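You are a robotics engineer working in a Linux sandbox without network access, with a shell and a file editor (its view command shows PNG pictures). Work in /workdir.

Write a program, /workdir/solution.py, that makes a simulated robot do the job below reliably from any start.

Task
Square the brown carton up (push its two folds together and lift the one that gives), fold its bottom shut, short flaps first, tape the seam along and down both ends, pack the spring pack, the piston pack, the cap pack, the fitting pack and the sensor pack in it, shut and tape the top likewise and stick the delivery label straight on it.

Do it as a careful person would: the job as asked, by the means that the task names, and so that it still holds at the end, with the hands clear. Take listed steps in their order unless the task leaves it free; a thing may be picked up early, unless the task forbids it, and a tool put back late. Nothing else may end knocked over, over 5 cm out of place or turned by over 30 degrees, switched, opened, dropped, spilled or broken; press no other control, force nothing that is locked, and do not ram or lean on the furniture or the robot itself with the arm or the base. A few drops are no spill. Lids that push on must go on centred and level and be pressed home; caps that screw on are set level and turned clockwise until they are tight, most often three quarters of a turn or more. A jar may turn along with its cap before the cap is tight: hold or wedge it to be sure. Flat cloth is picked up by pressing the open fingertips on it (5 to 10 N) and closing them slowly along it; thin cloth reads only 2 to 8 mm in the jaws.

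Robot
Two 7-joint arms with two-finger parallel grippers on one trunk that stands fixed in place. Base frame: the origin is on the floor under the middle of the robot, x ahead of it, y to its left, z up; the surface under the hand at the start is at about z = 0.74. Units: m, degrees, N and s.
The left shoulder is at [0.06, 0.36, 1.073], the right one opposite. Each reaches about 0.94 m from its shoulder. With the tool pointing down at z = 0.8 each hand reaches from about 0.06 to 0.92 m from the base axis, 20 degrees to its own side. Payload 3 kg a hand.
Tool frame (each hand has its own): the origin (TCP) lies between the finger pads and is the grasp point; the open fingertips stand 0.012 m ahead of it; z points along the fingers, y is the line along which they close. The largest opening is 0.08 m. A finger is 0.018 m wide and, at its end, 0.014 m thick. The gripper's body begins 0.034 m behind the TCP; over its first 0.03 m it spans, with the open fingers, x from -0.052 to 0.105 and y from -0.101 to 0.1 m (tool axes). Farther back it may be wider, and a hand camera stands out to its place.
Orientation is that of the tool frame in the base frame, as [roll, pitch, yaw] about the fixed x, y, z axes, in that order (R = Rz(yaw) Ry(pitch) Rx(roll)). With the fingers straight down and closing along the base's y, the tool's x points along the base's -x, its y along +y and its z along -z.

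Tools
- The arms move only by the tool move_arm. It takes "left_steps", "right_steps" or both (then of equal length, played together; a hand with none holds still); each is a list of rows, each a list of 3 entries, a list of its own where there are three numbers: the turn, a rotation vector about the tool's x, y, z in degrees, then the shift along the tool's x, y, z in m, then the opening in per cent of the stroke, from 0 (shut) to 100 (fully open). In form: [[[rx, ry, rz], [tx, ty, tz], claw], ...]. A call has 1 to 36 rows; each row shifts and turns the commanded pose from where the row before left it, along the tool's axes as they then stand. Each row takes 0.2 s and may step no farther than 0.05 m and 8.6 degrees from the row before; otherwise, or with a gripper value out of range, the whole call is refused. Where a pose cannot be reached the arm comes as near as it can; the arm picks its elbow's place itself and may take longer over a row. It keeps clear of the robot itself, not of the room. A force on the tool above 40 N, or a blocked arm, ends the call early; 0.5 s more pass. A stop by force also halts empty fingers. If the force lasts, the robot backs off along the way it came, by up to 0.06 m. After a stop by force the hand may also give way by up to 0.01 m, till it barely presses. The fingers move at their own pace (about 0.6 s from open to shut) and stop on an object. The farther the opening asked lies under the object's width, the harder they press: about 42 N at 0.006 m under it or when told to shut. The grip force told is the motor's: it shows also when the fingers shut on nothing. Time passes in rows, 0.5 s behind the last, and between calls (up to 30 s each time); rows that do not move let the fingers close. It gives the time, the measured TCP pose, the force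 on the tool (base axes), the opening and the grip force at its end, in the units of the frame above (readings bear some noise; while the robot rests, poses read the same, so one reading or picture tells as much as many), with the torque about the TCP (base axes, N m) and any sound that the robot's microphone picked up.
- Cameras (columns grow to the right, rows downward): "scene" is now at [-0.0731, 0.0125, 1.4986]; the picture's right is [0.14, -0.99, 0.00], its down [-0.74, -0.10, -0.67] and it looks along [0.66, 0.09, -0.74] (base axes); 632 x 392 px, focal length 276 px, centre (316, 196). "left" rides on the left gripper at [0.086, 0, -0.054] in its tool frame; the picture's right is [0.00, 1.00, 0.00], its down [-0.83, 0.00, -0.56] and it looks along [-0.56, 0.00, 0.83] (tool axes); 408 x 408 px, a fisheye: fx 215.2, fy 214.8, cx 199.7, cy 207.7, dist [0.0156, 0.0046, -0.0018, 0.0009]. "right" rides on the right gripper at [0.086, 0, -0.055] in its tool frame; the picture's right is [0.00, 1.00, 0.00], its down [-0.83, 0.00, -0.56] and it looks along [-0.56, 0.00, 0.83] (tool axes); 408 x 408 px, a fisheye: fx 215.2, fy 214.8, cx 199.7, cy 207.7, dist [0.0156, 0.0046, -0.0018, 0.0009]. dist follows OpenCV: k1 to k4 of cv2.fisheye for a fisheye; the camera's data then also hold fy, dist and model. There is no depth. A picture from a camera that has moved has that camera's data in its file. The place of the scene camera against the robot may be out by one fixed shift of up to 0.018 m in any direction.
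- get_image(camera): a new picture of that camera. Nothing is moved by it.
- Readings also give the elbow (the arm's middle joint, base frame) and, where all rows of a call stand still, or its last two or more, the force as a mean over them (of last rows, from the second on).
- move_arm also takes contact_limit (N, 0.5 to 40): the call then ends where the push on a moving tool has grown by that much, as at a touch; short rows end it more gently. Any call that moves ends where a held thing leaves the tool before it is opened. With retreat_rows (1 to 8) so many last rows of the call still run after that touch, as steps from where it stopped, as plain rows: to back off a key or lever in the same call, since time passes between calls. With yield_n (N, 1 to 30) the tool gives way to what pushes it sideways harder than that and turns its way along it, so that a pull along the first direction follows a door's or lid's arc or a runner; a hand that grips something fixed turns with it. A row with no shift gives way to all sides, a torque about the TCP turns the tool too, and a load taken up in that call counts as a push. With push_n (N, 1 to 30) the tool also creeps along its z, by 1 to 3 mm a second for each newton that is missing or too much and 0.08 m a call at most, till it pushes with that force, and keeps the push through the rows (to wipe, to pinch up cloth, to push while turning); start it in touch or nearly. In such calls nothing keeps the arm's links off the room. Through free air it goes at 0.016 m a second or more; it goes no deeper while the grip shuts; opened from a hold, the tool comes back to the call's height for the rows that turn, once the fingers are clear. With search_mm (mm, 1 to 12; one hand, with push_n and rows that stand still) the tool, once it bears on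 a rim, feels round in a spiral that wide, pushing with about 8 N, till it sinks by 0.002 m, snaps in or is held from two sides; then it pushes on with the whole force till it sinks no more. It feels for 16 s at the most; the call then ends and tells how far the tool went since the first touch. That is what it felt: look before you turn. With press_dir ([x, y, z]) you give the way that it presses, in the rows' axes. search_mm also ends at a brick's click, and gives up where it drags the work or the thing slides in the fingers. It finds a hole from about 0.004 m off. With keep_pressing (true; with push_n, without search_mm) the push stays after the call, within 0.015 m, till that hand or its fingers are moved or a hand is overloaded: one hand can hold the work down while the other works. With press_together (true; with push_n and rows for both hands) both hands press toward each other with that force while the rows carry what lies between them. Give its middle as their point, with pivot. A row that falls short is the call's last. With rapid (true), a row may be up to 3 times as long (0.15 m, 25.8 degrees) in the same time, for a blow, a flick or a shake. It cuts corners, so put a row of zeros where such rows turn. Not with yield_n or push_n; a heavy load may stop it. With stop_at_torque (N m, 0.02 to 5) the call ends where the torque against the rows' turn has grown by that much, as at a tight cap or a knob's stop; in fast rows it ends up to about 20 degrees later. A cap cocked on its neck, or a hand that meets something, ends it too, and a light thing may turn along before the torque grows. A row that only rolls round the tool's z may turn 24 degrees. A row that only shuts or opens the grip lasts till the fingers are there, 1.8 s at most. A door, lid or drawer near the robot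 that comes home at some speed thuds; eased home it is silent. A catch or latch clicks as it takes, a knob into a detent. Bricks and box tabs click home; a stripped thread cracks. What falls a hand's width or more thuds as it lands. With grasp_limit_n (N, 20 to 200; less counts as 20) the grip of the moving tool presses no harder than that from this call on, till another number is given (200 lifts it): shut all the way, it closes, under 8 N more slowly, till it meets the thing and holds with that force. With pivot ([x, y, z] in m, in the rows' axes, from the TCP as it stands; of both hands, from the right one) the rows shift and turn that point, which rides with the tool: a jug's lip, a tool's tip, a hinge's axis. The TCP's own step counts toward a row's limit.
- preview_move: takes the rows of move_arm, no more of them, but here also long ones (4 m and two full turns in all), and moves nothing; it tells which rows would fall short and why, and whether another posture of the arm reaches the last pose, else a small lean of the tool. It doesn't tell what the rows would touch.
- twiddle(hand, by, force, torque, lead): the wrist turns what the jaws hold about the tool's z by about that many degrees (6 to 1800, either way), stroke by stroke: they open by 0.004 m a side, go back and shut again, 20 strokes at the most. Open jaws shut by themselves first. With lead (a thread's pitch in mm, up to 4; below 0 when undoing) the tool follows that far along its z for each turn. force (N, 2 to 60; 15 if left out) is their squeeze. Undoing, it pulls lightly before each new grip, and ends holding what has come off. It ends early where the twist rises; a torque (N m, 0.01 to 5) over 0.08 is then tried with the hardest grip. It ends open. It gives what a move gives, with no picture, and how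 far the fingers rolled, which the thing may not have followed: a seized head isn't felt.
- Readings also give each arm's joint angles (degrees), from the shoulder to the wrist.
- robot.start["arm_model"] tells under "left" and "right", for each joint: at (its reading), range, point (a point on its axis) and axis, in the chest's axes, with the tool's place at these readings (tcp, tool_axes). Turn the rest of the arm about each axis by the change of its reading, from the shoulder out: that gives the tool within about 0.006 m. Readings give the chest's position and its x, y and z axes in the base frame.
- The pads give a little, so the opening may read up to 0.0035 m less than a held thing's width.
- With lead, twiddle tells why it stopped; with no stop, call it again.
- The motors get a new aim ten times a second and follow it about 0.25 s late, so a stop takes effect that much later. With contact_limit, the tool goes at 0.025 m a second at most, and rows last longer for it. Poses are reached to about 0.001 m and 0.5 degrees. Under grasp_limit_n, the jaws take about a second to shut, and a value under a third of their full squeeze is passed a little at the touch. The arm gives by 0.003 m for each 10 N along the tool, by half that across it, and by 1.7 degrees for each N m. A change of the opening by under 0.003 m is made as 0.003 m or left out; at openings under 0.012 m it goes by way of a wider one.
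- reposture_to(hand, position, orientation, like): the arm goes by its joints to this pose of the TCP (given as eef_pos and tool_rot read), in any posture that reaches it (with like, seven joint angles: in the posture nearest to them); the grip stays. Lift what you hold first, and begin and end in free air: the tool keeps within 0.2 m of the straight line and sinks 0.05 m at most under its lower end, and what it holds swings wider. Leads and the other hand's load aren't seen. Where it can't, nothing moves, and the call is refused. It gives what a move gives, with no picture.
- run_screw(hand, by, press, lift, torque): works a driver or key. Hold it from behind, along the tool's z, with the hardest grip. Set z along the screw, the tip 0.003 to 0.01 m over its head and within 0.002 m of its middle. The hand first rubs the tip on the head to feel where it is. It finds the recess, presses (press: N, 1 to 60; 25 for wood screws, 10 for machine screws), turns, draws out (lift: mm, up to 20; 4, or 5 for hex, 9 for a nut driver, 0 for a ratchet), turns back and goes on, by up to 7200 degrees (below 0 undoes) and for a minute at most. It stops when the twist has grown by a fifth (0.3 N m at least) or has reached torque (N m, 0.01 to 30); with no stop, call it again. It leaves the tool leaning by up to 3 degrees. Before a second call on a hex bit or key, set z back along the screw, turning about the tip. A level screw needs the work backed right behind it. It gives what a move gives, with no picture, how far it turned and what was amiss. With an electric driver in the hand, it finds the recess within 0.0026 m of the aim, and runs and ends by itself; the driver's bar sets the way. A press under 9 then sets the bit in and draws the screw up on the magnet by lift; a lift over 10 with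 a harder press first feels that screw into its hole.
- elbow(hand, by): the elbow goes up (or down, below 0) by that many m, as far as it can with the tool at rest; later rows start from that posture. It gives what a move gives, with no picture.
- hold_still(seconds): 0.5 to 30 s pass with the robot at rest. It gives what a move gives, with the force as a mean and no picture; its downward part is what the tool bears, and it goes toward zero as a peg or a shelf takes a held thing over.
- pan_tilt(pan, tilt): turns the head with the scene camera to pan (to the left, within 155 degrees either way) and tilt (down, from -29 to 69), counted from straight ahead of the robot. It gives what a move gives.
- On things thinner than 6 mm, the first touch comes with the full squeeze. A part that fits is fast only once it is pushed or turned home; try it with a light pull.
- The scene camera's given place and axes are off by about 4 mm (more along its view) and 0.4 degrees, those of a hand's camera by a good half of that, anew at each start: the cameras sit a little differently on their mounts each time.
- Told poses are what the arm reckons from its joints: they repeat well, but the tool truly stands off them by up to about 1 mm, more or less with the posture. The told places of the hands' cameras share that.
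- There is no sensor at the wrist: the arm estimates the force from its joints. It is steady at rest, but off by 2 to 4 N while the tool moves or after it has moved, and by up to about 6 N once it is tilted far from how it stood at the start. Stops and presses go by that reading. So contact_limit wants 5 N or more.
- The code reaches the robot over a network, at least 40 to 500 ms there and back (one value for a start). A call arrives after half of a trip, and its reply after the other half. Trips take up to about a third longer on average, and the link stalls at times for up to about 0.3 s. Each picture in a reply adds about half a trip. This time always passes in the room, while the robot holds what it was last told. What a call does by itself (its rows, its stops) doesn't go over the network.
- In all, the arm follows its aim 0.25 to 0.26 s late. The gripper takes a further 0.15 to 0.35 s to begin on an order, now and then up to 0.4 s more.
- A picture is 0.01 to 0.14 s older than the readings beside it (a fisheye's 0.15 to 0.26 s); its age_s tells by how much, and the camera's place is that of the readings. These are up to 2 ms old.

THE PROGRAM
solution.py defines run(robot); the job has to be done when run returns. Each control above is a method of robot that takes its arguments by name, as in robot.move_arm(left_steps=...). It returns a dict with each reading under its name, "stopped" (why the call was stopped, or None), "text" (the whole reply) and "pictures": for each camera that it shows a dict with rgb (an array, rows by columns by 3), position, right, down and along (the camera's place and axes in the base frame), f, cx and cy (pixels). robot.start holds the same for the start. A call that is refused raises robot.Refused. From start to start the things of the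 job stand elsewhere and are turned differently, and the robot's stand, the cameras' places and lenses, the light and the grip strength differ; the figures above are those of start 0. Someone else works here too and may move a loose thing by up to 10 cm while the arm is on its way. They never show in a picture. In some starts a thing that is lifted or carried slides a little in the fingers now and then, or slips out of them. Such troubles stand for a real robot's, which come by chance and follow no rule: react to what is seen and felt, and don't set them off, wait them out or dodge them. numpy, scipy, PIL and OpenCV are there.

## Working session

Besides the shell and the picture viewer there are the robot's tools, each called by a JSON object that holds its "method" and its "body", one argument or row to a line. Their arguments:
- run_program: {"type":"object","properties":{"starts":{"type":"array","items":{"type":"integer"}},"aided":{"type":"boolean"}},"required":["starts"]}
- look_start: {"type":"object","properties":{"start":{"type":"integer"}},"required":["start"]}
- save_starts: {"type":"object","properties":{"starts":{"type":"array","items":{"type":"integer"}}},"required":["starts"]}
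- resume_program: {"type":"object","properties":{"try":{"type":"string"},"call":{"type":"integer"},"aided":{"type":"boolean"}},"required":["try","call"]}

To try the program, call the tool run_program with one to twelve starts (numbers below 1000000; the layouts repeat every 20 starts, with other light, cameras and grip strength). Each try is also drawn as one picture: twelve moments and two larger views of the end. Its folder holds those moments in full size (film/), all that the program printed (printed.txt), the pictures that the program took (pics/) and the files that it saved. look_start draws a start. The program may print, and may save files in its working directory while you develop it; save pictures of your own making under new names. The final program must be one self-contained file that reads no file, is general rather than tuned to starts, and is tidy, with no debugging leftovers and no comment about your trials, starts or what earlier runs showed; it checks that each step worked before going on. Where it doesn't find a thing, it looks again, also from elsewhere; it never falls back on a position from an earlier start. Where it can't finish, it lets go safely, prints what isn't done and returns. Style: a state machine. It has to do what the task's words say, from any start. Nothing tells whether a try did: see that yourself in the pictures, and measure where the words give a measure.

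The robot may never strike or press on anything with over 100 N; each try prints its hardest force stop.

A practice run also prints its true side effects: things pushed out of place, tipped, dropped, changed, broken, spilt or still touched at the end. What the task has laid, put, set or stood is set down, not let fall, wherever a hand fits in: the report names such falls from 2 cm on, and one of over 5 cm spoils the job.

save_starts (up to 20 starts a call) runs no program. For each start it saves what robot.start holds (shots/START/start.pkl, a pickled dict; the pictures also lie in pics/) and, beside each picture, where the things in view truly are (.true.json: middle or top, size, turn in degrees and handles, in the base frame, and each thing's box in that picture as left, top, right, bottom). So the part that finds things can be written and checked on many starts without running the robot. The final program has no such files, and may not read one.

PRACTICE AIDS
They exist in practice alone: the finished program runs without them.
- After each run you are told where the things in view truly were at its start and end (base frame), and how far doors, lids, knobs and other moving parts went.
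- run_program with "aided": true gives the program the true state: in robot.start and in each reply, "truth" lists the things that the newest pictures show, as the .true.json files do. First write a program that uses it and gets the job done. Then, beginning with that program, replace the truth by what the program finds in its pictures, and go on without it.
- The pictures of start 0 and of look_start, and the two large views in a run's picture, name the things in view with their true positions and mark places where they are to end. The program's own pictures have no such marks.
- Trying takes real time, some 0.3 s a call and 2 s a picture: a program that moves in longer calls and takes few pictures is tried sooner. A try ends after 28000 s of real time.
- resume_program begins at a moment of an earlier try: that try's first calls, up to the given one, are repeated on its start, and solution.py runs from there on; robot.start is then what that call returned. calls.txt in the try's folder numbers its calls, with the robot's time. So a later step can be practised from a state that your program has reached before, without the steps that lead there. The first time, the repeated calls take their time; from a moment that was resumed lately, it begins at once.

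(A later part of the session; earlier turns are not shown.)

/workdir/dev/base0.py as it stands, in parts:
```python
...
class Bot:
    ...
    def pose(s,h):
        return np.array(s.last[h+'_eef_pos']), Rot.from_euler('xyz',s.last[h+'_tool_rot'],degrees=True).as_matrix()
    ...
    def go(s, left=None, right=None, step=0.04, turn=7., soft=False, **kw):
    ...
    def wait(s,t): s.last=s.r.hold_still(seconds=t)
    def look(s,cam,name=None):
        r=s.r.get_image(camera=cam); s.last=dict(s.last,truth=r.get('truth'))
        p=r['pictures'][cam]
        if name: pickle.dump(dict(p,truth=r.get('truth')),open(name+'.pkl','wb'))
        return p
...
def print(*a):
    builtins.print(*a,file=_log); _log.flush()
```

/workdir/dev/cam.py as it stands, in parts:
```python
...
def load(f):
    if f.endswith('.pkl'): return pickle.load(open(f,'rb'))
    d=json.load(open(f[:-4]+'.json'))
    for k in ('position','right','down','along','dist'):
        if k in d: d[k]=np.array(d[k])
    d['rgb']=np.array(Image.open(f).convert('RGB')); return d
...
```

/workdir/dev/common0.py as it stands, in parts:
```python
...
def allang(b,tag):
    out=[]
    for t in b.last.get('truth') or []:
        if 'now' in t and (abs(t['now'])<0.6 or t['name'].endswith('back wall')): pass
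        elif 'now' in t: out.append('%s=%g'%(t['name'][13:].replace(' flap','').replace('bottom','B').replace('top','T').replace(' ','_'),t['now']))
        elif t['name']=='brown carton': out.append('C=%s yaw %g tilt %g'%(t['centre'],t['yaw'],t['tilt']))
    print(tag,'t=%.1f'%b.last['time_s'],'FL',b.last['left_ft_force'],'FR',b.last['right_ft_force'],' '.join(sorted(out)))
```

View /workdir/v/a.png

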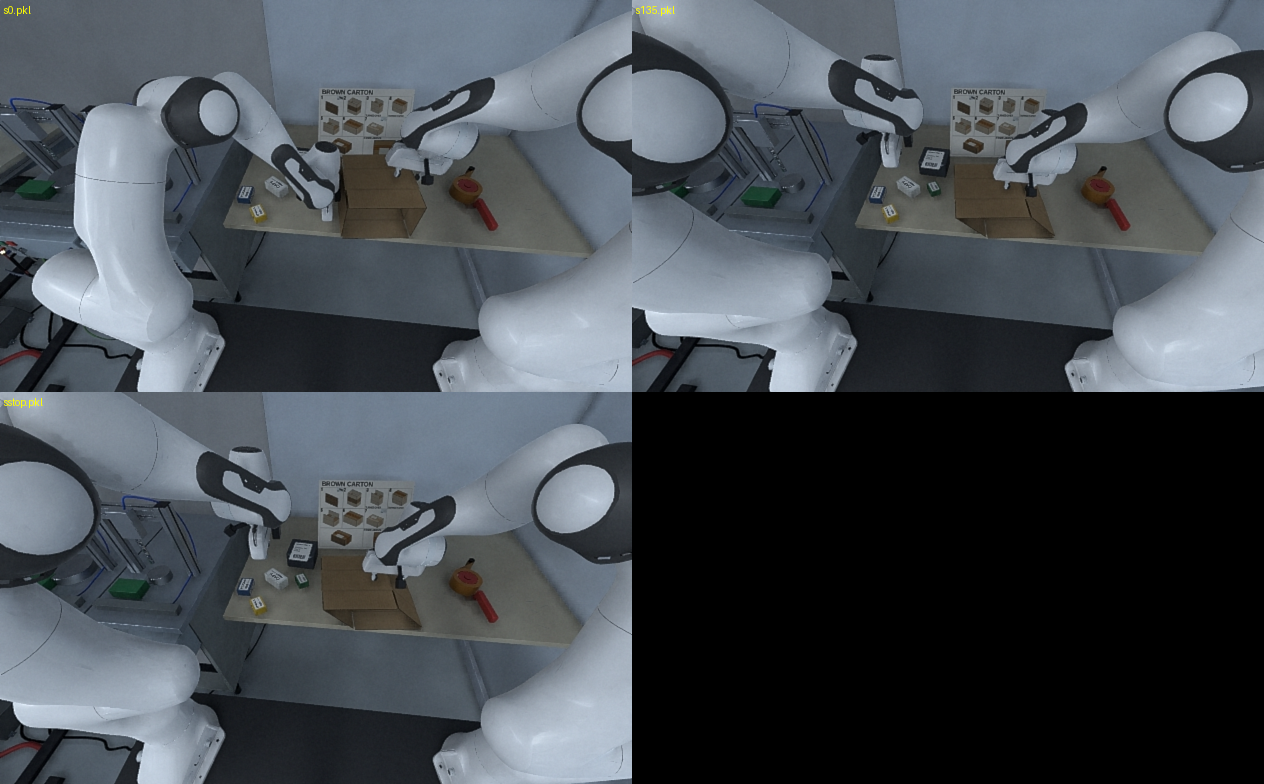

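```bash
cd /workdir; ls; ls runs dev
```

```text
dev
last
pics
runs
shots
solution.py
start0
v
dev:
base0.py
cam.py
common0.py
ex1.py
ex2.py
ex3.py
ex4.py
ex5.py
kin.py
mont.py

runs:
002_start1
003_start0
004_start13
005_start13
006_start13
007_start13
008_start13
009_start13
010_start13
011_start13
012_start0
013_start0
014_start0
015_start0
016_start13
017_start13
018_start13
```

```bash
cd /workdir; cat dev/base0.py dev/common0.py dev/ex5.py
```

```text
import math, pickle
import numpy as np
import cv2
from scipy.spatial.transform import Rotation as Rot, Slerp

def V(*a): return np.array(a, float)
def unit(v): v=np.asarray(v,float); return v/np.linalg.norm(v)
def rot(axis, deg): return Rot.from_rotvec(unit(axis)*math.radians(deg)).as_matrix()
X,Y,Z=np.eye(3)
DOWN=np.diag([-1.,1,-1])
def frame(z, x):
    z=unit(z); x=unit(np.asarray(x,float)-z*np.dot(x,z)); return np.column_stack([x,np.cross(z,x),z])
CAM_AT=V(0.086,0,-0.054); CAM_TILT=rot(Y,-34.25)
def cam_pose(eye, target, xdir):
    Rc=frame(np.asarray(target)-eye, xdir)
    R=Rc@CAM_TILT.T
    return np.asarray(eye)-R@CAM_AT, R

class Bot:
    def __init__(s, robot):
        s.r=robot; s.last=robot.start; s.cmd={}
        for h in ('left','right'): s.cmd[h]=list(s.pose(h))+[s.last[h+'_opening']]
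        s.n=0
    def pose(s,h):
        return np.array(s.last[h+'_eef_pos']), Rot.from_euler('xyz',s.last[h+'_tool_rot'],degrees=True).as_matrix()
    def force(s,h): return np.array(s.last[h+'_ft_force'])
    def show(s,tag=''):
        L=s.last
        print(tag,'t=%.1f'%L['time_s'],'stop=',L.get('stopped'))
        for h in ('left','right'):
            print('   ',h,L[h+'_eef_pos'],L[h+'_tool_rot'],'F',L[h+'_ft_force'],'T',L[h+'_torque'],'o',L[h+'_opening'],L[h+'_gripper_force'],L[h+'_joint angles'])
    def go(s, left=None, right=None, step=0.04, turn=7., soft=False, **kw):
        # each: list of (p,R,opening)
        ways={h:w for h,w in (('left',left),('right',right)) if w is not None}
        ways={h:(w if isinstance(w,list) else [w]) for h,w in ways.items()}
        n=max(len(w) for w in ways.values())
        rows={h:[] for h in ways}
        cur={h:list(s.cmd[h]) for h in ways}
        for i in range(n):
            tgt={}
            k=1
            for h,w in ways.items():
                t=list(w[min(i,len(w)-1)])+[None]*2
                t=[cur[h][j] if t[j] is None else t[j] for j in range(3)]
                tgt[h]=t
                k=max(k,math.ceil(np.linalg.norm(t[0]-cur[h][0])/step),math.ceil(np.degrees(Rot.from_matrix(cur[h][1].T@t[1]).magnitude())/turn))
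            for h in ways:
                p,R,o=cur[h]; rv=Rot.from_matrix(R.T@tgt[h][1]).as_rotvec()/k; d=(tgt[h][0]-p)/k
                for j in range(k):
                    rows[h].append([np.degrees(rv).tolist(),(R.T@d).tolist(),float(np.clip(tgt[h][2]/0.08*100,0,100))])
                    R=R@Rot.from_rotvec(rv).as_matrix()
                cur[h]=tgt[h]
        N=len(next(iter(rows.values())))
        for a in range(0,N,36):
            s.last=s.r.move_arm(**{h+'_steps':rows[h][a:a+36] for h in rows},**kw)
            if s.last['stopped']: break
        for h in ways:
            s.cmd[h]=cur[h]
            if s.last['stopped'] or kw.get('push_n') or kw.get('yield_n'): s.cmd[h]=list(s.pose(h))+[cur[h][2]]
        if s.last['stopped'] and not ('contact_limit' in kw or soft):
            s.show('STOP'); s.angles('STOP'); s.look('scene','sstop'); raise RuntimeError(s.last['stopped'])
        return s.last['stopped']
    def grip(s,h,o,**kw):
        s.cmd[h][2]=o
        for i in range(3):
            s.last=s.r.move_arm(**{h+'_steps':[[[0,0,0],[0,0,0],o/0.08*100]]*3},**kw)
            w=s.last[h+'_opening']
            if abs(w-o)<0.002 or s.last[h+'_gripper_force']>12: break
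        print('grip',h,i,w,s.last[h+'_gripper_force'])
        return w
    def pic(s,cam,name=None):
        r=s.r.get_image(camera=cam)
        p=r['pictures'][cam]
        if name:
            pickle.dump(dict(p,truth=r.get('truth')),open(name+'.pkl','wb'))
        return p
    def truth(s,name):
        for t in s.last.get('truth') or []:
            if t['name']==name: return t
    def angles(s,tag=''):
        out=[]
        for t in s.last.get('truth') or []:
            if 'now' in t and (abs(t['now'])<0.5 or t['name'].endswith('back wall')): pass
            elif 'now' in t: out.append('%s=%g'%(t['name'][13:].replace(' flap','').replace('bottom','B').replace('top','T').replace(' ','_'),t['now']))
            elif t['name']=='brown carton': out.append('C=%s yaw %g tilt %g'%(t['centre'],t['yaw'],t['tilt']))
        print(tag,'t=%.1f'%s.last['time_s'],(s.last.get('stopped') or '')[:60],'FL',s.last['left_ft_force'],'FR',s.last['right_ft_force'],' '.join(sorted(out)))
    def wait(s,t): s.last=s.r.hold_still(seconds=t)
    def look(s,cam,name=None):
        r=s.r.get_image(camera=cam); s.last=dict(s.last,truth=r.get('truth'))
        p=r['pictures'][cam]
        if name: pickle.dump(dict(p,truth=r.get('truth')),open(name+'.pkl','wb'))
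        return p
def tip(p,R,o=None): return (np.asarray(p)-0.012*R[:,2],R,o)
import builtins,time
_log=open('log.txt','w')
def print(*a):
    builtins.print(*a,file=_log); _log.flush()
def sd(t): return math.sin(math.radians(t))
def cd(t): return math.cos(math.radians(t))
def up(w,d): return (w[0]+d,)+tuple(w[1:])
def yawR(deg): return rot(Z,deg)@DOWN
ROLLER=V(-0.1795,-0.034,-0.002)
def gun(c,t,lam):
    u=-Z*cd(lam)-t*sd(lam); v=-t*cd(lam)+Z*sd(lam); R=np.column_stack([-u,v,np.cross(-u,v)])
    return (c-R@ROLLER,R)
def ft(b,h,tag=''):
    L=b.last; print(tag,'t=%.1f'%L['time_s'],(L.get('stopped') or '')[:50],h[0],'p',L[h+'_eef_pos'],'F',L[h+'_ft_force'],'T',L[h+'_torque'],'o',L[h+'_opening'], L['text'][L['text'].find('sound'):][:80] if 'sound' in L['text'] else '')
def repost(b,h,p,R,like):
    b.last=b.r.reposture_to(hand=h,position=list(map(float,p)),orientation=Rot.from_matrix(R).as_euler('xyz',degrees=True).tolist(),like=list(map(float,like)))
    b.cmd[h]=[np.array(p),R,b.cmd[h][2]]
def run(robot):
    import traceback
    t0=time.time()
    try: main(robot)
    except Exception: print(traceback.format_exc())
    print('real',time.time()-t0)
def turn(w,o,M):
    return (o+M@(w[0]-o),M@w[1])+tuple(w[2:])
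def T(b,n):
    return b.truth('brown carton'+(' '+n if n else ''))
def allang(b,tag):
    out=[]
    for t in b.last.get('truth') or []:
        if 'now' in t and (abs(t['now'])<0.6 or t['name'].endswith('back wall')): pass
        elif 'now' in t: out.append('%s=%g'%(t['name'][13:].replace(' flap','').replace('bottom','B').replace('top','T').replace(' ','_'),t['now']))
        elif t['name']=='brown carton': out.append('C=%s yaw %g tilt %g'%(t['centre'],t['yaw'],t['tilt']))
    print(tag,'t=%.1f'%b.last['time_s'],'FL',b.last['left_ft_force'],'FR',b.last['right_ft_force'],' '.join(sorted(out)))
a=V(cd(-84),sd(-84),0); bb=np.cross(Z,a)
RR=frame(-Z,-a)
def corner(c,t): return c+a*(0.12+0.16*cd(t)+0.0035*sd(t))+Z*(0.007+0.16*sd(t))
def nest(c,t,da=0,g=0.002,ro=10,o=0.06):
    y=-a*cd(ro)+Z*sd(ro); z=-Z*cd(ro)-a*sd(ro); R=np.column_stack([np.cross(y,z),y,z])
    d=o*sd(ro)-g
    s=max(-max(d-0.0035*(1+cd(t)),0)*sd(ro)/cd(ro),-d*cd(t)/sd(t)) if t<125 else 0.006
    E=corner(c,t)+a*(s-da)-Z*d
    return (E-R@V(0,-o/2,0.0125),R,o)
def left(c,t):
    e=c-a*(0.12+0.001+0.0035*sd(t)+max(0,0.036-0.055*cd(t)/max(sd(t),0.01)))+0.0015*Z
    return (e-RR@V(-0.009,0,0.012),RR,0.045)
RO=frame(-Z,a)
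def side(c,t,da=0,dz=0.009): return (corner(c,t)-a*da-dz*Z-RO@V(-0.009,0,0.012),RO,0.045)
def main(robot):
    b=Bot(robot)
    c=V(0.562,-0.138,0.74)
    b.go(left=up(left(c,2),0.12*Z-0.005*a),right=up(side(c,2,-0.006),0.1*Z)); b.look('scene')
    b.go(left=up(left(c,2),-0.005*a),right=side(c,2,-0.006),step=0.02); allang(b,'down')
    for t,d in ((2,0.015),(2,0.026),(2.5,0.026),(3,0.026),(4,0.026),(6,0.026),(10,0.022),(20,0.014),(30,0.008),(45,0.005),(30,0),(15,0),(10,-0.01)):
        b.go(right=side(c,t,d),left=left(c,2),step=0.008); allang(b,'squeeze %g %g'%(t,d))
    b.go(right=[up(side(c,10,-0.02),0.08*Z),up(nest(c,10,-0.02),0.08*Z),nest(c,10,-0.02,0.012,15),nest(c,10,0,0.012,15)]); allang(b,'nest')
    for t0_,t1 in ((10,30),(30,50),(50,60),(60,70),(70,80),(80,90)):
        ts=np.arange(t0_+2,t1+1,2)
        b.go(right=[nest(c,t,0.005,np.interp(t,[10,40,80,90],[0.012,0.004,0.002,-0.004]),15) for t in ts],left=[left(c,t) for t in ts]); allang(b,'lift %d'%t1)
    b.look('scene','s0')
    b.go(left=up(left(c,90),-0.03*a)); allang(b,'left off')
    b.go(left=up(left(c,90),-0.2*a+0.25*Z))
    cc=lambda t: c+a*np.interp(t,[120,170],[0,0.16])
    for t0_,t1 in ((90,105),(105,120),(120,135),(135,150),(150,165),(165,174)):
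        ts=np.arange(t0_+3,t1+1,3)
        b.go(right=[nest(cc(t),t,0.002,np.interp(t,[90,120],[-0.004,-0.002]),np.interp(t,[110,150],[15,4]),np.interp(t,[120,150],[0.06,0.06])) for t in ts]); allang(b,'over %d'%t1)
        if t1 in (135,174): b.look('scene','s%d'%t1)
    cc=lambda t: c+a*np.interp(t,[120,170],[0.06,0.16])
    for t0_,t1 in ((174,150),(150,135),(135,120),(120,105),(105,90)):
        ts=np.arange(t0_-3,t1-1,-3)
        b.go(right=[nest(cc(t),t,-0.01,0.0,4) for t in ts]); allang(b,'back %d'%t1)
    b.go(right=up(nest(cc(90),90,-0.01,0,4),0.1*Z+0.1*a)); b.look('scene','s2'); allang(b,'released')
```

View /workdir/start0/pics/000_scene.png

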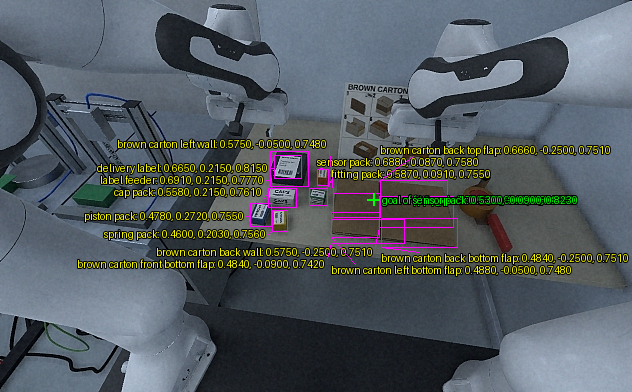

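```bash
cd /workdir; cat runs/018_start13/calls.txt | cut -c1-150; cat runs/018_start13/log.txt | cut -c1-220; cat shots/13/pics/*scene.true.json | python3 -c "
import json,sys
d=json.load(sys.stdin)
for t in (d if isinstance(d,list) else d.get('things',d)): print(t)
"
```

```text
1 3.4 s move_arm
2 5.2 s move_arm
3 9.0 s move_arm
4 10.6 s move_arm
5 11.8 s move_arm
6 15.1 s move_arm
7 15.2 s get_image
8 16.4 s move_arm
9 17.7 s move_arm
10 18.6 s move_arm
11 20.4 s move_arm
12 21.6 s move_arm
13 25.0 s move_arm
14 25.1 s get_image
15 27.1 s move_arm
16 28.3 s move_arm
17 29.4 s move_arm
18 30.2 s move_arm
19 31.0 s move_arm
20 31.8 s move_arm
21 32.6 s move_arm
22 33.6 s move_arm
23 35.1 s move_arm
24 36.5 s move_arm
25 38.1 s move_arm
26 39.9 s move_arm
27 41.8 s move_arm
28 43.0 s move_arm
29 47.5 s move_arm
30 50.1 s move_arm
31 52.7 s move_arm
32 54.3 s move_arm
33 56.0 s move_arm
34 57.6 s move_arm
35 59.2 s move_arm
36 59.4 s get_image
37 61.0 s move_arm
38 64.0 s move_arm
39 65.6 s move_arm
40 67.2 s move_arm
41 68.8 s move_arm
42 69.0 s get_image
43 70.5 s move_arm
44 70.6 s get_image
down t=27.1 FL [1.2, 2.1, -0.6] FR [0.9, -0.2, 0.0] C=[0.562, -0.138, 0.742] yaw -84 tilt 0 left_wall=2
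squeeze 2 0.015 t=28.3 FL [-1.6, 14.7, 4.1] FR [3.3, -17.7, -1.4] C=[0.561, -0.131, 0.742] yaw -84 tilt 0 left_wall=2
squeeze 2 0.026 t=29.4 FL [-4.4, 25.5, 7.1] FR [4.7, -29.4, 1.3] C=[0.562, -0.126, 0.742] yaw -84 tilt 0 left_wall=2.5
squeeze 2.5 0.026 t=30.2 FL [-4.1, 25.5, 6.6] FR [4.8, -28.6, 0.5] C=[0.562, -0.126, 0.742] yaw -84 tilt 0 left_wall=2.6
squeeze 3 0.026 t=31.0 FL [-3.9, 25.4, 6.4] FR [4.9, -27.9, -0.1] C=[0.562, -0.126, 0.742] yaw -84 tilt 0 left_wall=3.4
squeeze 4 0.026 t=31.8 FL [-4.0, 25.8, 6.5] FR [5.4, -27.0, 0.5] C=[0.562, -0.125, 0.742] yaw -84 tilt 0 left_wall=4.6
squeeze 6 0.026 t=32.6 FL [-3.8, 25.6, 5.9] FR [4.8, -25.9, 0.8] C=[0.562, -0.125, 0.742] yaw -84 tilt 0 left_wall=6.4
squeeze 10 0.022 t=33.6 FL [-2.4, 24.2, 5.6] FR [5.5, -20.9, 0.1] C=[0.562, -0.126, 0.742] yaw -84 tilt 0 left_wall=10.9
squeeze 20 0.014 t=35.1 FL [0.2, 15.7, 3.0] FR [3.2, -13.9, 1.3] C=[0.562, -0.131, 0.742] yaw -84 tilt 0 left_wall=21
squeeze 30 0.008 t=36.5 FL [0.5, 9.2, 0.7] FR [1.4, -8.8, 0.7] C=[0.562, -0.134, 0.742] yaw -84 tilt 0 left_wall=30.6
squeeze 45 0.005 t=38.1 FL [0.3, 7.1, -1.8] FR [1.6, -5.4, 2.5] C=[0.561, -0.136, 0.742] yaw -84 tilt 0 left_wall=45.4
squeeze 30 0 t=39.9 FL [0.5, 2.9, -1.3] FR [1.3, -1.4, 1.8] C=[0.561, -0.138, 0.742] yaw -84 tilt 0 left_wall=29.3
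squeeze 15 0 t=41.8 FL [0.8, 2.1, -0.9] FR [1.8, -0.5, 0.7] C=[0.561, -0.137, 0.742] yaw -84 tilt 0 left_wall=12.4
squeeze 10 -0.01 t=43.0 FL [0.9, 2.1, -0.9] FR [2.0, -1.8, -0.1] C=[0.561, -0.137, 0.742] yaw -84 tilt 0 left_wall=12.4
nest t=47.5 FL [0.7, 1.4, 0.2] FR [0.1, -1.5, -2.0] C=[0.561, -0.138, 0.742] yaw -84 tilt 0 left_wall=11.9
lift 30 t=50.1 FL [0.1, 4.4, 0.4] FR [3.2, -6.9, 1.7] C=[0.561, -0.135, 0.742] yaw -84 tilt 0 left_wall=28.7
lift 50 t=52.7 FL [0.4, 6.9, -0.8] FR [1.6, -7.2, 4.9] C=[0.562, -0.134, 0.742] yaw -84 tilt 0 left_wall=47.7
lift 60 t=54.3 FL [-0.3, 10.2, 4.4] FR [0.7, -12.4, 5.7] C=[0.562, -0.134, 0.742] yaw -84 tilt 0 left_wall=57
lift 70 t=56.0 FL [-3.1, 8.9, 12.1] FR [1.3, -13.4, 8.0] C=[0.562, -0.134, 0.742] yaw -84 tilt 0 left_wall=67.3
lift 80 t=57.6 FL [-1.3, 12.3, 12.6] FR [-0.1, -12.2, 13.8] C=[0.562, -0.134, 0.742] yaw -84 tilt 0 left_wall=77.6
lift 90 t=59.2 FL [-0.9, 14.1, 9.3] FR [-6.6, -9.2, 30.2] C=[0.562, -0.134, 0.742] yaw -84 tilt 0 left_wall=87.2
left off t=61.0 FL [1.6, -0.5, -0.1] FR [-5.0, -4.7, 29.6] C=[0.562, -0.134, 0.742] yaw -84 tilt 0 left_wall=88.4 right_wall=88.4
over 105 t=65.6 FL [0.5, 0.8, -2.1] FR [-4.2, 2.7, 32.8] C=[0.562, -0.134, 0.742] yaw -84 tilt 0 left_wall=101.9 right_wall=101.9
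over 120 t=67.2 FL [1.6, -0.3, -0.4] FR [1.4, 0.3, 0.6] C=[0.564, -0.154, 0.742] yaw -84 tilt 0 left_wall=125.3 right_wall=125.3
over 135 t=68.8 FL [1.6, -0.3, -0.4] FR [1.0, -0.6, 1.1] C=[0.568, -0.181, 0.742] yaw -84 tilt 0 left_wall=135 right_wall=135
STOP t=70.5 stop= stopped in row 5 (right hand): the force on the tool passed its limit at 49 N (the readings are from after the stop); the commanded pose is now the measured one
    left [0.5244, 0.2298, 1.003] [-179.9, -0.1, 96.1] F [0.5, 1.4, -0.2] T [-0.03, 0.14, -0.15] o 0.0448 0.0 [-15.8, -7.1, 31.2, 136.4, 4.7, 49.9, -71.7]
    right [0.5691, -0.1753, 0.8672] [172.0, 0.8, -173.4] F [-0.3, 1.0, 1.2] T [-0.09, -0.02, 0.0] o 0.0739 1.1 [6.4, 17.3, 12.3, 130.9, 8.0, 30.0, 4.6]
STOP t=70.5 stopped in row 5 (right hand): the force on the tool passed  FL [0.5, 1.4, -0.2] FR [-0.3, 1.0, 1.2] C=[0.569, -0.179, 0.742] yaw -84 tilt 0 right_wall=135
Traceback (most recent call last):
  File "solution.py", line 114, in run
    try: main(robot)
         ~~~~^^^^^^^
  File "solution.py", line 159, in main
    b.go(right=[nest(cc(t),t,0.002,np.interp(t,[90,120],[-0.004,-0.002]),np.interp(t,[110,150],[15,4]),np.interp(t,[120,150],[0.06,0.06])) for t in ts]); allang(b,'over %d'%t1)
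    ~~~~^^^^^^^^^^^^^^^^^^^^^^^^^^^^^^^^^^^^^^^^^^^^^^^^^^^^^^^^^^^^^^^^^^^^^^^^^^^^^^^^^^^^^^^^^^^^^^^^^^^^^^^^^^^^^^^^^^^^^^^^^^^^^^^^^^^^^^^^^^^^^^^^
  File "solution.py", line 61, in go
    s.show('STOP'); s.angles('STOP'); s.look('scene','sstop'); raise RuntimeError(s.last['stopped'])
                                                               ^^^^^^^^^^^^^^^^^^^^^^^^^^^^^^^^^^^^^
RuntimeError: stopped in row 5 (right hand): the force on the tool passed its limit at 49 N (the readings are from after the stop); the commanded pose is now the measured one

real 95.26695609092712
{'name': 'brown carton', 'centre': [0.536, -0.172, 0.742], 'size': [0.24, 0.101, 0.004], 'yaw': -85.0, 'tilt': 0, 'foot_top_z': [0.74, 0.743]}
{'name': 'spring pack', 'centre': [0.488, 0.286, 0.756], 'size': [0.06, 0.045, 0.032], 'yaw': 34.0, 'tilt': 0, 'foot_top_z': [0.74, 0.772], 'box': [249, 204, 267, 224]}
{'name': 'brown carton inside', 'top': [0.492, -0.176, 0.823], 'size': [0.228, 0.148], 'yaw': -85.0}
{'name': 'piston pack', 'centre': [0.543, 0.091, 0.755], 'size': [0.07, 0.05, 0.03], 'yaw': 63.0, 'tilt': 0, 'foot_top_z': [0.74, 0.77], 'box': [300, 197, 323, 217]}
{'name': 'cap pack', 'centre': [0.629, 0.245, 0.761], 'size': [0.09, 0.046, 0.042], 'yaw': 54.0, 'tilt': 0, 'foot_top_z': [0.74, 0.782], 'box': [264, 176, 288, 199]}
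{'name': 'fitting pack', 'centre': [0.634, 0.141, 0.755], 'size': [0.055, 0.042, 0.03], 'yaw': 30.0, 'tilt': 0, 'foot_top_z': [0.74, 0.77], 'box': [295, 181, 309, 197]}
{'name': 'sensor pack', 'centre': [0.735, 0.003, 0.758], 'size': [0.05, 0.04, 0.036], 'yaw': -82.0, 'tilt': 0, 'foot_top_z': [0.74, 0.776], 'box': [330, 168, 343, 180]}
{'name': 'delivery label', 'centre': [0.75, 0.157, 0.815], 'size': [0.076, 0.114, 0.0], 'yaw': -95.0, 'tilt': 0, 'foot_top_z': [0.814, 0.816], 'box': [289, 150, 312, 169]}
{'name': 'brown carton left wall', 'centre': [0.532, -0.132, 0.748], 'moves': 'turns', 'axis': [-1.0, -0.1, 0.0], 'pivot': [0.54, -0.212, 0.749], 'now': 2.0, 'shut_open': [90.0, 0.0], 'box': [347, 204, 394, 225]}
{'name': 'brown carton left bottom flap', 'centre': [0.445, -0.141, 0.748], 'handles': [[0.416, -0.169, 0.749]], 'moves': 'turns', 'axis': [0.1, -0.99, 0.03], 'pivot': [0.486, -0.137, 0.748], 'now': 0.0, 'shut_open': [90.0, 0.0], 'box': [351, 224, 398, 244]}
{'name': 'brown carton front bottom flap', 'centre': [0.445, -0.181, 0.742], 'handles': [[0.41, -0.145, 0.742]], 'moves': 'turns', 'axis': [-0.1, 1.0, 0.0], 'pivot': [0.486, -0.177, 0.742], 'now': 0.0, 'shut_open': [90.0, 0.0], 'box': [351, 226, 421, 246]}
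{'name': 'brown carton left top flap', 'centre': [0.62, -0.124, 0.748], 'handles': [[0.652, -0.121, 0.748]], 'moves': 'turns', 'axis': [-0.1, 0.99, -0.03], 'pivot': [0.579, -0.128, 0.748], 'now': 0.0, 'shut_open': [90.0, 0.0], 'box': [347, 189, 388, 205]}
{'name': 'brown carton back wall', 'centre': [0.552, -0.331, 0.751], 'moves': 'turns', 'axis': [-1.0, -0.1, 0.0], 'pivot': [0.563, -0.451, 0.749], 'now': 178.0, 'shut_open': [90.0, 0.0], 'box': [388, 203, 460, 225]}
{'name': 'brown carton back bottom flap', 'centre': [0.461, -0.34, 0.751], 'handles': [[0.432, -0.382, 0.751]], 'moves': 'turns', 'axis': [0.1, -1.0, 0.0], 'pivot': [0.501, -0.336, 0.751], 'now': 0.0, 'shut_open': [90.0, 0.0], 'box': [395, 225, 468, 244]}
{'name': 'brown carton front top flap', 'centre': [0.627, -0.163, 0.742], 'handles': [[0.659, -0.16, 0.742]], 'moves': 'turns', 'axis': [0.1, -1.0, 0.0], 'pivot': [0.587, -0.167, 0.742], 'now': 0.0, 'shut_open': [90.0, 0.0]}
{'name': 'label feeder', 'centre': [0.775, 0.155, 0.777], 'size': [0.12, 0.118, 0.075], 'yaw': -95.0, 'tilt': 0, 'foot_top_z': [0.74, 0.815], 'box': [286, 147, 318, 178]}
```

```bash
cd /workdir; cat > dev/ex6.py <<'EOF'
def main(robot):
    b=Bot(robot)
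    b.look('scene'); allang(b,'start')
    p,R=b.pose('right')
    b.go(right=(p+0.02*Z,R,0.08)); allang(b,'up 2')
    b.go(right=(p+0.16*Z,R,0.08)); allang(b,'up 16')
    for i in range(4):
        b.wait(3); b.look('scene'); allang(b,'wait')
    b.look('scene','s0')
EOF
cat dev/base0.py dev/common0.py dev/ex6.py > solution.py
```

```text
(no output)
```

{"method": "resume_program", "body": {
  "try": "018_start13",
  "call": 41,
  "aided": true
}}

```text
start 13: the program ran to its end; ended at 87 s after 12 calls; force stops 0; side effects: none; picture: runs/019_start13/film.png
truly, at the start (base frame, m): brown carton middle [0.536, -0.172, 0.742], turned -85.0 degrees; spring pack middle [0.488, 0.286, 0.756], turned 34.0 degrees; brown carton inside top [0.492, -0.176, 0.823], turned -85.0 degrees; piston pack middle [0.543, 0.091, 0.755], turned 63.0 degrees; cap pack middle [0.629, 0.245, 0.761], turned 54.0 degrees; fitting pack middle [0.634, 0.141, 0.755], turned 30.0 degrees; sensor pack middle [0.735, 0.003, 0.758], turned -82.0 degrees; delivery label middle [0.75, 0.157, 0.815], turned -95.0 degrees; brown carton left wall middle [0.532, -0.132, 0.748], turned to 2.0 degrees (shut 90.0, open 0.0); brown carton left bottom flap middle [0.445, -0.141, 0.748], turned to 0.0 degrees (shut 90.0, open 0.0); brown carton front bottom flap middle [0.445, -0.181, 0.742], turned to 0.0 degrees (shut 90.0, open 0.0); brown carton left top flap middle [0.62, -0.124, 0.748], turned to 0.0 degrees (shut 90.0, open 0.0); brown carton back wall middle [0.552, -0.331, 0.751], turned to 178.0 degrees (shut 90.0, open 0.0); brown carton back bottom flap middle [0.461, -0.34, 0.751], turned to 0.0 degrees (shut 90.0, open 0.0); brown carton front top flap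 middle [0.627, -0.163, 0.742], turned to 0.0 degrees (shut 90.0, open 0.0); label feeder middle [0.775, 0.155, 0.777], turned -95.0 degrees
truly, at the end (base frame, m): brown carton middle [0.566, -0.161, 0.742], turned -84.0 degrees; spring pack middle [0.488, 0.286, 0.756], turned 34.0 degrees; brown carton inside top [0.521, -0.165, 0.823], turned -84.0 degrees; piston pack middle [0.58, 0.36, 0.755], turned 0.0 degrees; cap pack middle [0.629, 0.245, 0.761], turned 54.0 degrees; fitting pack middle [0.634, 0.141, 0.755], turned 30.0 degrees; sensor pack middle [0.735, 0.003, 0.758], turned -82.0 degrees; delivery label middle [0.75, 0.157, 0.815], turned -95.0 degrees; brown carton back wall middle [0.57, -0.204, 0.899], turned to 105.8 degrees (shut 90.0, open 0.0); brown carton back bottom flap middle [0.479, -0.214, 0.899], turned to 0.0 degrees (shut 90.0, open 0.0); brown carton back top flap middle [0.661, -0.194, 0.899], turned to 0.0 degrees (shut 90.0, open 0.0); brown carton left wall middle [0.555, -0.061, 0.821], turned to 74.2 degrees (shut 90.0, open 0.0); brown carton right wall middle [0.581, -0.303, 0.82], turned to 74.2 degrees (shut 90.0, open 0.0); brown carton left bottom flap middle [0.468, -0.07, 0.821], turned to 0.0 degrees (shut 90.0, open 0.0); brown carton left top flap middle [0.642, -0.052, 0.821], turned to 0.0 degrees (shut 90.0, open 0.0); brown carton right bottom flap middle [0.494, -0.313, 0.82], turned to -0.0 degrees (shut 90.0, open 0.0)
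truly, parts that move: brown carton left wall turns from 90 (shut) to 0 (open) degrees: 2 at the start, 2 to 135 on the way, 74.2 at the end; brown carton left bottom flap turns from 90 (shut) to 0 (open) degrees: 0 at the start, 0 to 0 on the way, 0 at the end; brown carton front bottom flap turns from 90 (shut) to 0 (open) degrees: 0 at the start, 0 to 0.1 on the way, 0.1 at the end; brown carton left top flap turns from 90 (shut) to 0 (open) degrees: 0 at the start, 0 to 0 on the way, 0 at the end; brown carton back wall turns from 90 (shut) to 0 (open) degrees: 178 at the start, 45 to 178 on the way, 105.8 at the end; brown carton back bottom flap turns from 90 (shut) to 0 (open) degrees: 0 at the start, 0 to 0 on the way, 0 at the end; brown carton front top flap turns from 90 (shut) to 0 (open) degrees: 0 at the start, 0 to 0.3 on the way, 0.3 at the end; brown carton back top flap turns from 90 (shut) to 0 (open) degrees: 0 at the start, 0 to 0 on the way, 0 at the end
```

```bash
cd /workdir; cat runs/019_start13/log.txt | cut -c1-220
```

```text
start t=68.8 FL [1.6, -0.3, -0.4] FR [1.0, -0.6, 1.1] C=[0.568, -0.181, 0.742] yaw -84 tilt 0 right_wall=135
up 2 t=70.4 FL [1.8, -0.1, 0.8] FR [1.3, -1.9, -0.4] C=[0.567, -0.172, 0.742] yaw -84 tilt 0 right_wall=124.8
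up 16 t=71.8 FL [0.9, 0.3, -0.7] FR [0.7, -0.1, -2.2] C=[0.566, -0.161, 0.742] yaw -84 tilt 0 left_wall=75.6 right_wall=75.6
wait t=75.4 FL [1.7, 0.9, -0.8] FR [0.3, -0.4, -0.8] C=[0.566, -0.161, 0.742] yaw -84 tilt 0 left_wall=74.2 right_wall=74.2
wait t=79.2 FL [1.8, 0.8, -0.7] FR [0.2, -0.4, -0.7] C=[0.566, -0.161, 0.742] yaw -84 tilt 0 left_wall=74.2 right_wall=74.2
wait t=83.0 FL [1.8, 0.9, -0.7] FR [0.4, -0.3, -0.6] C=[0.566, -0.161, 0.742] yaw -84 tilt 0 left_wall=74.2 right_wall=74.2
wait t=86.8 FL [1.8, 0.9, -0.7] FR [0.4, -0.3, -0.8] C=[0.566, -0.161, 0.742] yaw -84 tilt 0 left_wall=74.2 right_wall=74.2
real 28.278472423553467
```

```bash
cd /workdir
ls -la v | head -50; ls runs/013_start0 runs/014_start0 runs/015_start0 runs/003_start0 runs/002_start1; cat dev/ex4.py; cat dev/mont.py; cat runs/019_start13/calls.txt | tail -14
```

```text
total 14544
drwxr-xr-x 2 agent agent    4096 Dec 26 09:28 .
drwxr-xr-x 8 agent agent    4096 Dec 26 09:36 ..
-rw-r--r-- 1 agent agent  972408 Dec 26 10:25 a.png
-rw-r--r-- 1 agent agent 3966206 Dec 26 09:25 all0.png
-rw-r--r-- 1 agent agent 2689690 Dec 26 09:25 all1.png
-rw-r--r-- 1 agent agent 2430146 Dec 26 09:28 b.png
-rw-r--r-- 1 agent agent  884836 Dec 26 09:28 c.png
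-rw-r--r-- 1 agent agent  793529 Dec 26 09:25 s0_left.png
-rw-r--r-- 1 agent agent 1035433 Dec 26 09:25 s0_right.png
-rw-r--r-- 1 agent agent 2094915 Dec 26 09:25 s0_scene.png
runs/002_start1:
pics

runs/003_start0:
calls.txt
film
film.png
gun0.pkl
gun1.pkl
gun2.pkl
gun3.pkl
gun4.pkl
gun5.pkl
lab0.pkl
lab1.pkl
leaf0.pkl
leaf1.pkl
leaf2.pkl
leaf3.pkl
leaf4.pkl
pics
printed.txt
solution.py

runs/013_start0:
calls.txt
film
film.png
g0.pkl
g1.pkl
log.txt
pics
printed.txt
s0.pkl
solution.py
sstop.pkl

runs/014_start0:
calls.txt
film
film.png
l0.pkl
l1.pkl
l2.pkl
l3.pkl
l4.pkl
l5.pkl
log.txt
pics
printed.txt
s1.pkl
solution.py

runs/015_start0:
calls.txt
film
film.png
l0.pkl
log.txt
pics
printed.txt
solution.py
def main(robot):
    b=Bot(robot); b.cmd['right'][2]=0
    t=-X
    for y,lam,x0,x1,dz in ((-0.05,10,0.64,0.52,0.007),(-0.17,10,0.66,0.54,0.009),(-0.24,-25,0.62,0.52,0.010),(-0.31,10,0.54,0.66,0.007),(-0.11,55,0.68,0.58,0.012)):
        c=V(x0,y,0.7525+0.012)
        b.go(right=[gun(c+0.03*Z,t,lam),gun(c+0.006*Z,t,lam)])
        b.go(right=gun(c-0.02*Z,t,lam),step=0.003,contact_limit=5); ft(b,'right','touch')
        p,R=b.cmd['right'][:2]; c=p+R@ROLLER-dz*Z; print(c)
        b.go(right=gun(c,t,lam)); ft(b,'right','press')
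        c=c+(x1-x0)*X
        b.go(right=gun(c,t,lam),step=0.012); ft(b,'right','rolled'); print(b.truth('red tape gun'))
        b.go(right=gun(c+0.04*Z,t,lam),step=0.02); ft(b,'right','lifted')
    b.go(right=gun(V(0.65,-0.4,0.85),t,10))
    b.go(left=cam_pose(V(0.56,-0.1,0.96),V(0.575,-0.17,0.75),Y-Z)); b.look('left','l0')
import sys,pickle,numpy as np
from PIL import Image,ImageDraw
def load(f):
    if f.endswith('.pkl'): return Image.fromarray(pickle.load(open(f,'rb'))['rgb'])
    return Image.open(f).convert('RGB')
out,scale,cols=sys.argv[1],float(sys.argv[2]),int(sys.argv[3])
fs=sys.argv[4:]
ims=[load(f) for f in fs]
ims=[i.resize((int(i.width*scale),int(i.height*scale)),Image.LANCZOS) for i in ims]
w=max(i.width for i in ims);h=max(i.height for i in ims)
M=Image.new('RGB',(w*min(cols,len(ims)),h*((len(ims)+cols-1)//cols)))
for k,i in enumerate(ims):
    ImageDraw.Draw(i).text((4,4),fs[k].split('/')[-1],fill=(255,255,0))
    M.paste(i,((k%cols)*w,(k//cols)*h))
M.save(out)
40 67.2 s move_arm
41 68.8 s move_arm
42 69.0 s get_image
43 70.4 s move_arm
44 71.8 s move_arm
45 75.4 s hold_still
46 75.5 s get_image
47 79.2 s hold_still
48 79.3 s get_image
49 83.0 s hold_still
50 83.1 s get_image
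51 86.8 s hold_still
52 86.9 s get_image
53 87.1 s get_image
```

```bash
cd /workdir; python3 dev/mont.py v/a.png 1.2 3 runs/003_start0/gun[0-5].pkl; python3 dev/mont.py v/b.png 1.2 3 runs/003_start0/leaf[0-4].pkl
```

```text
(no output)
```

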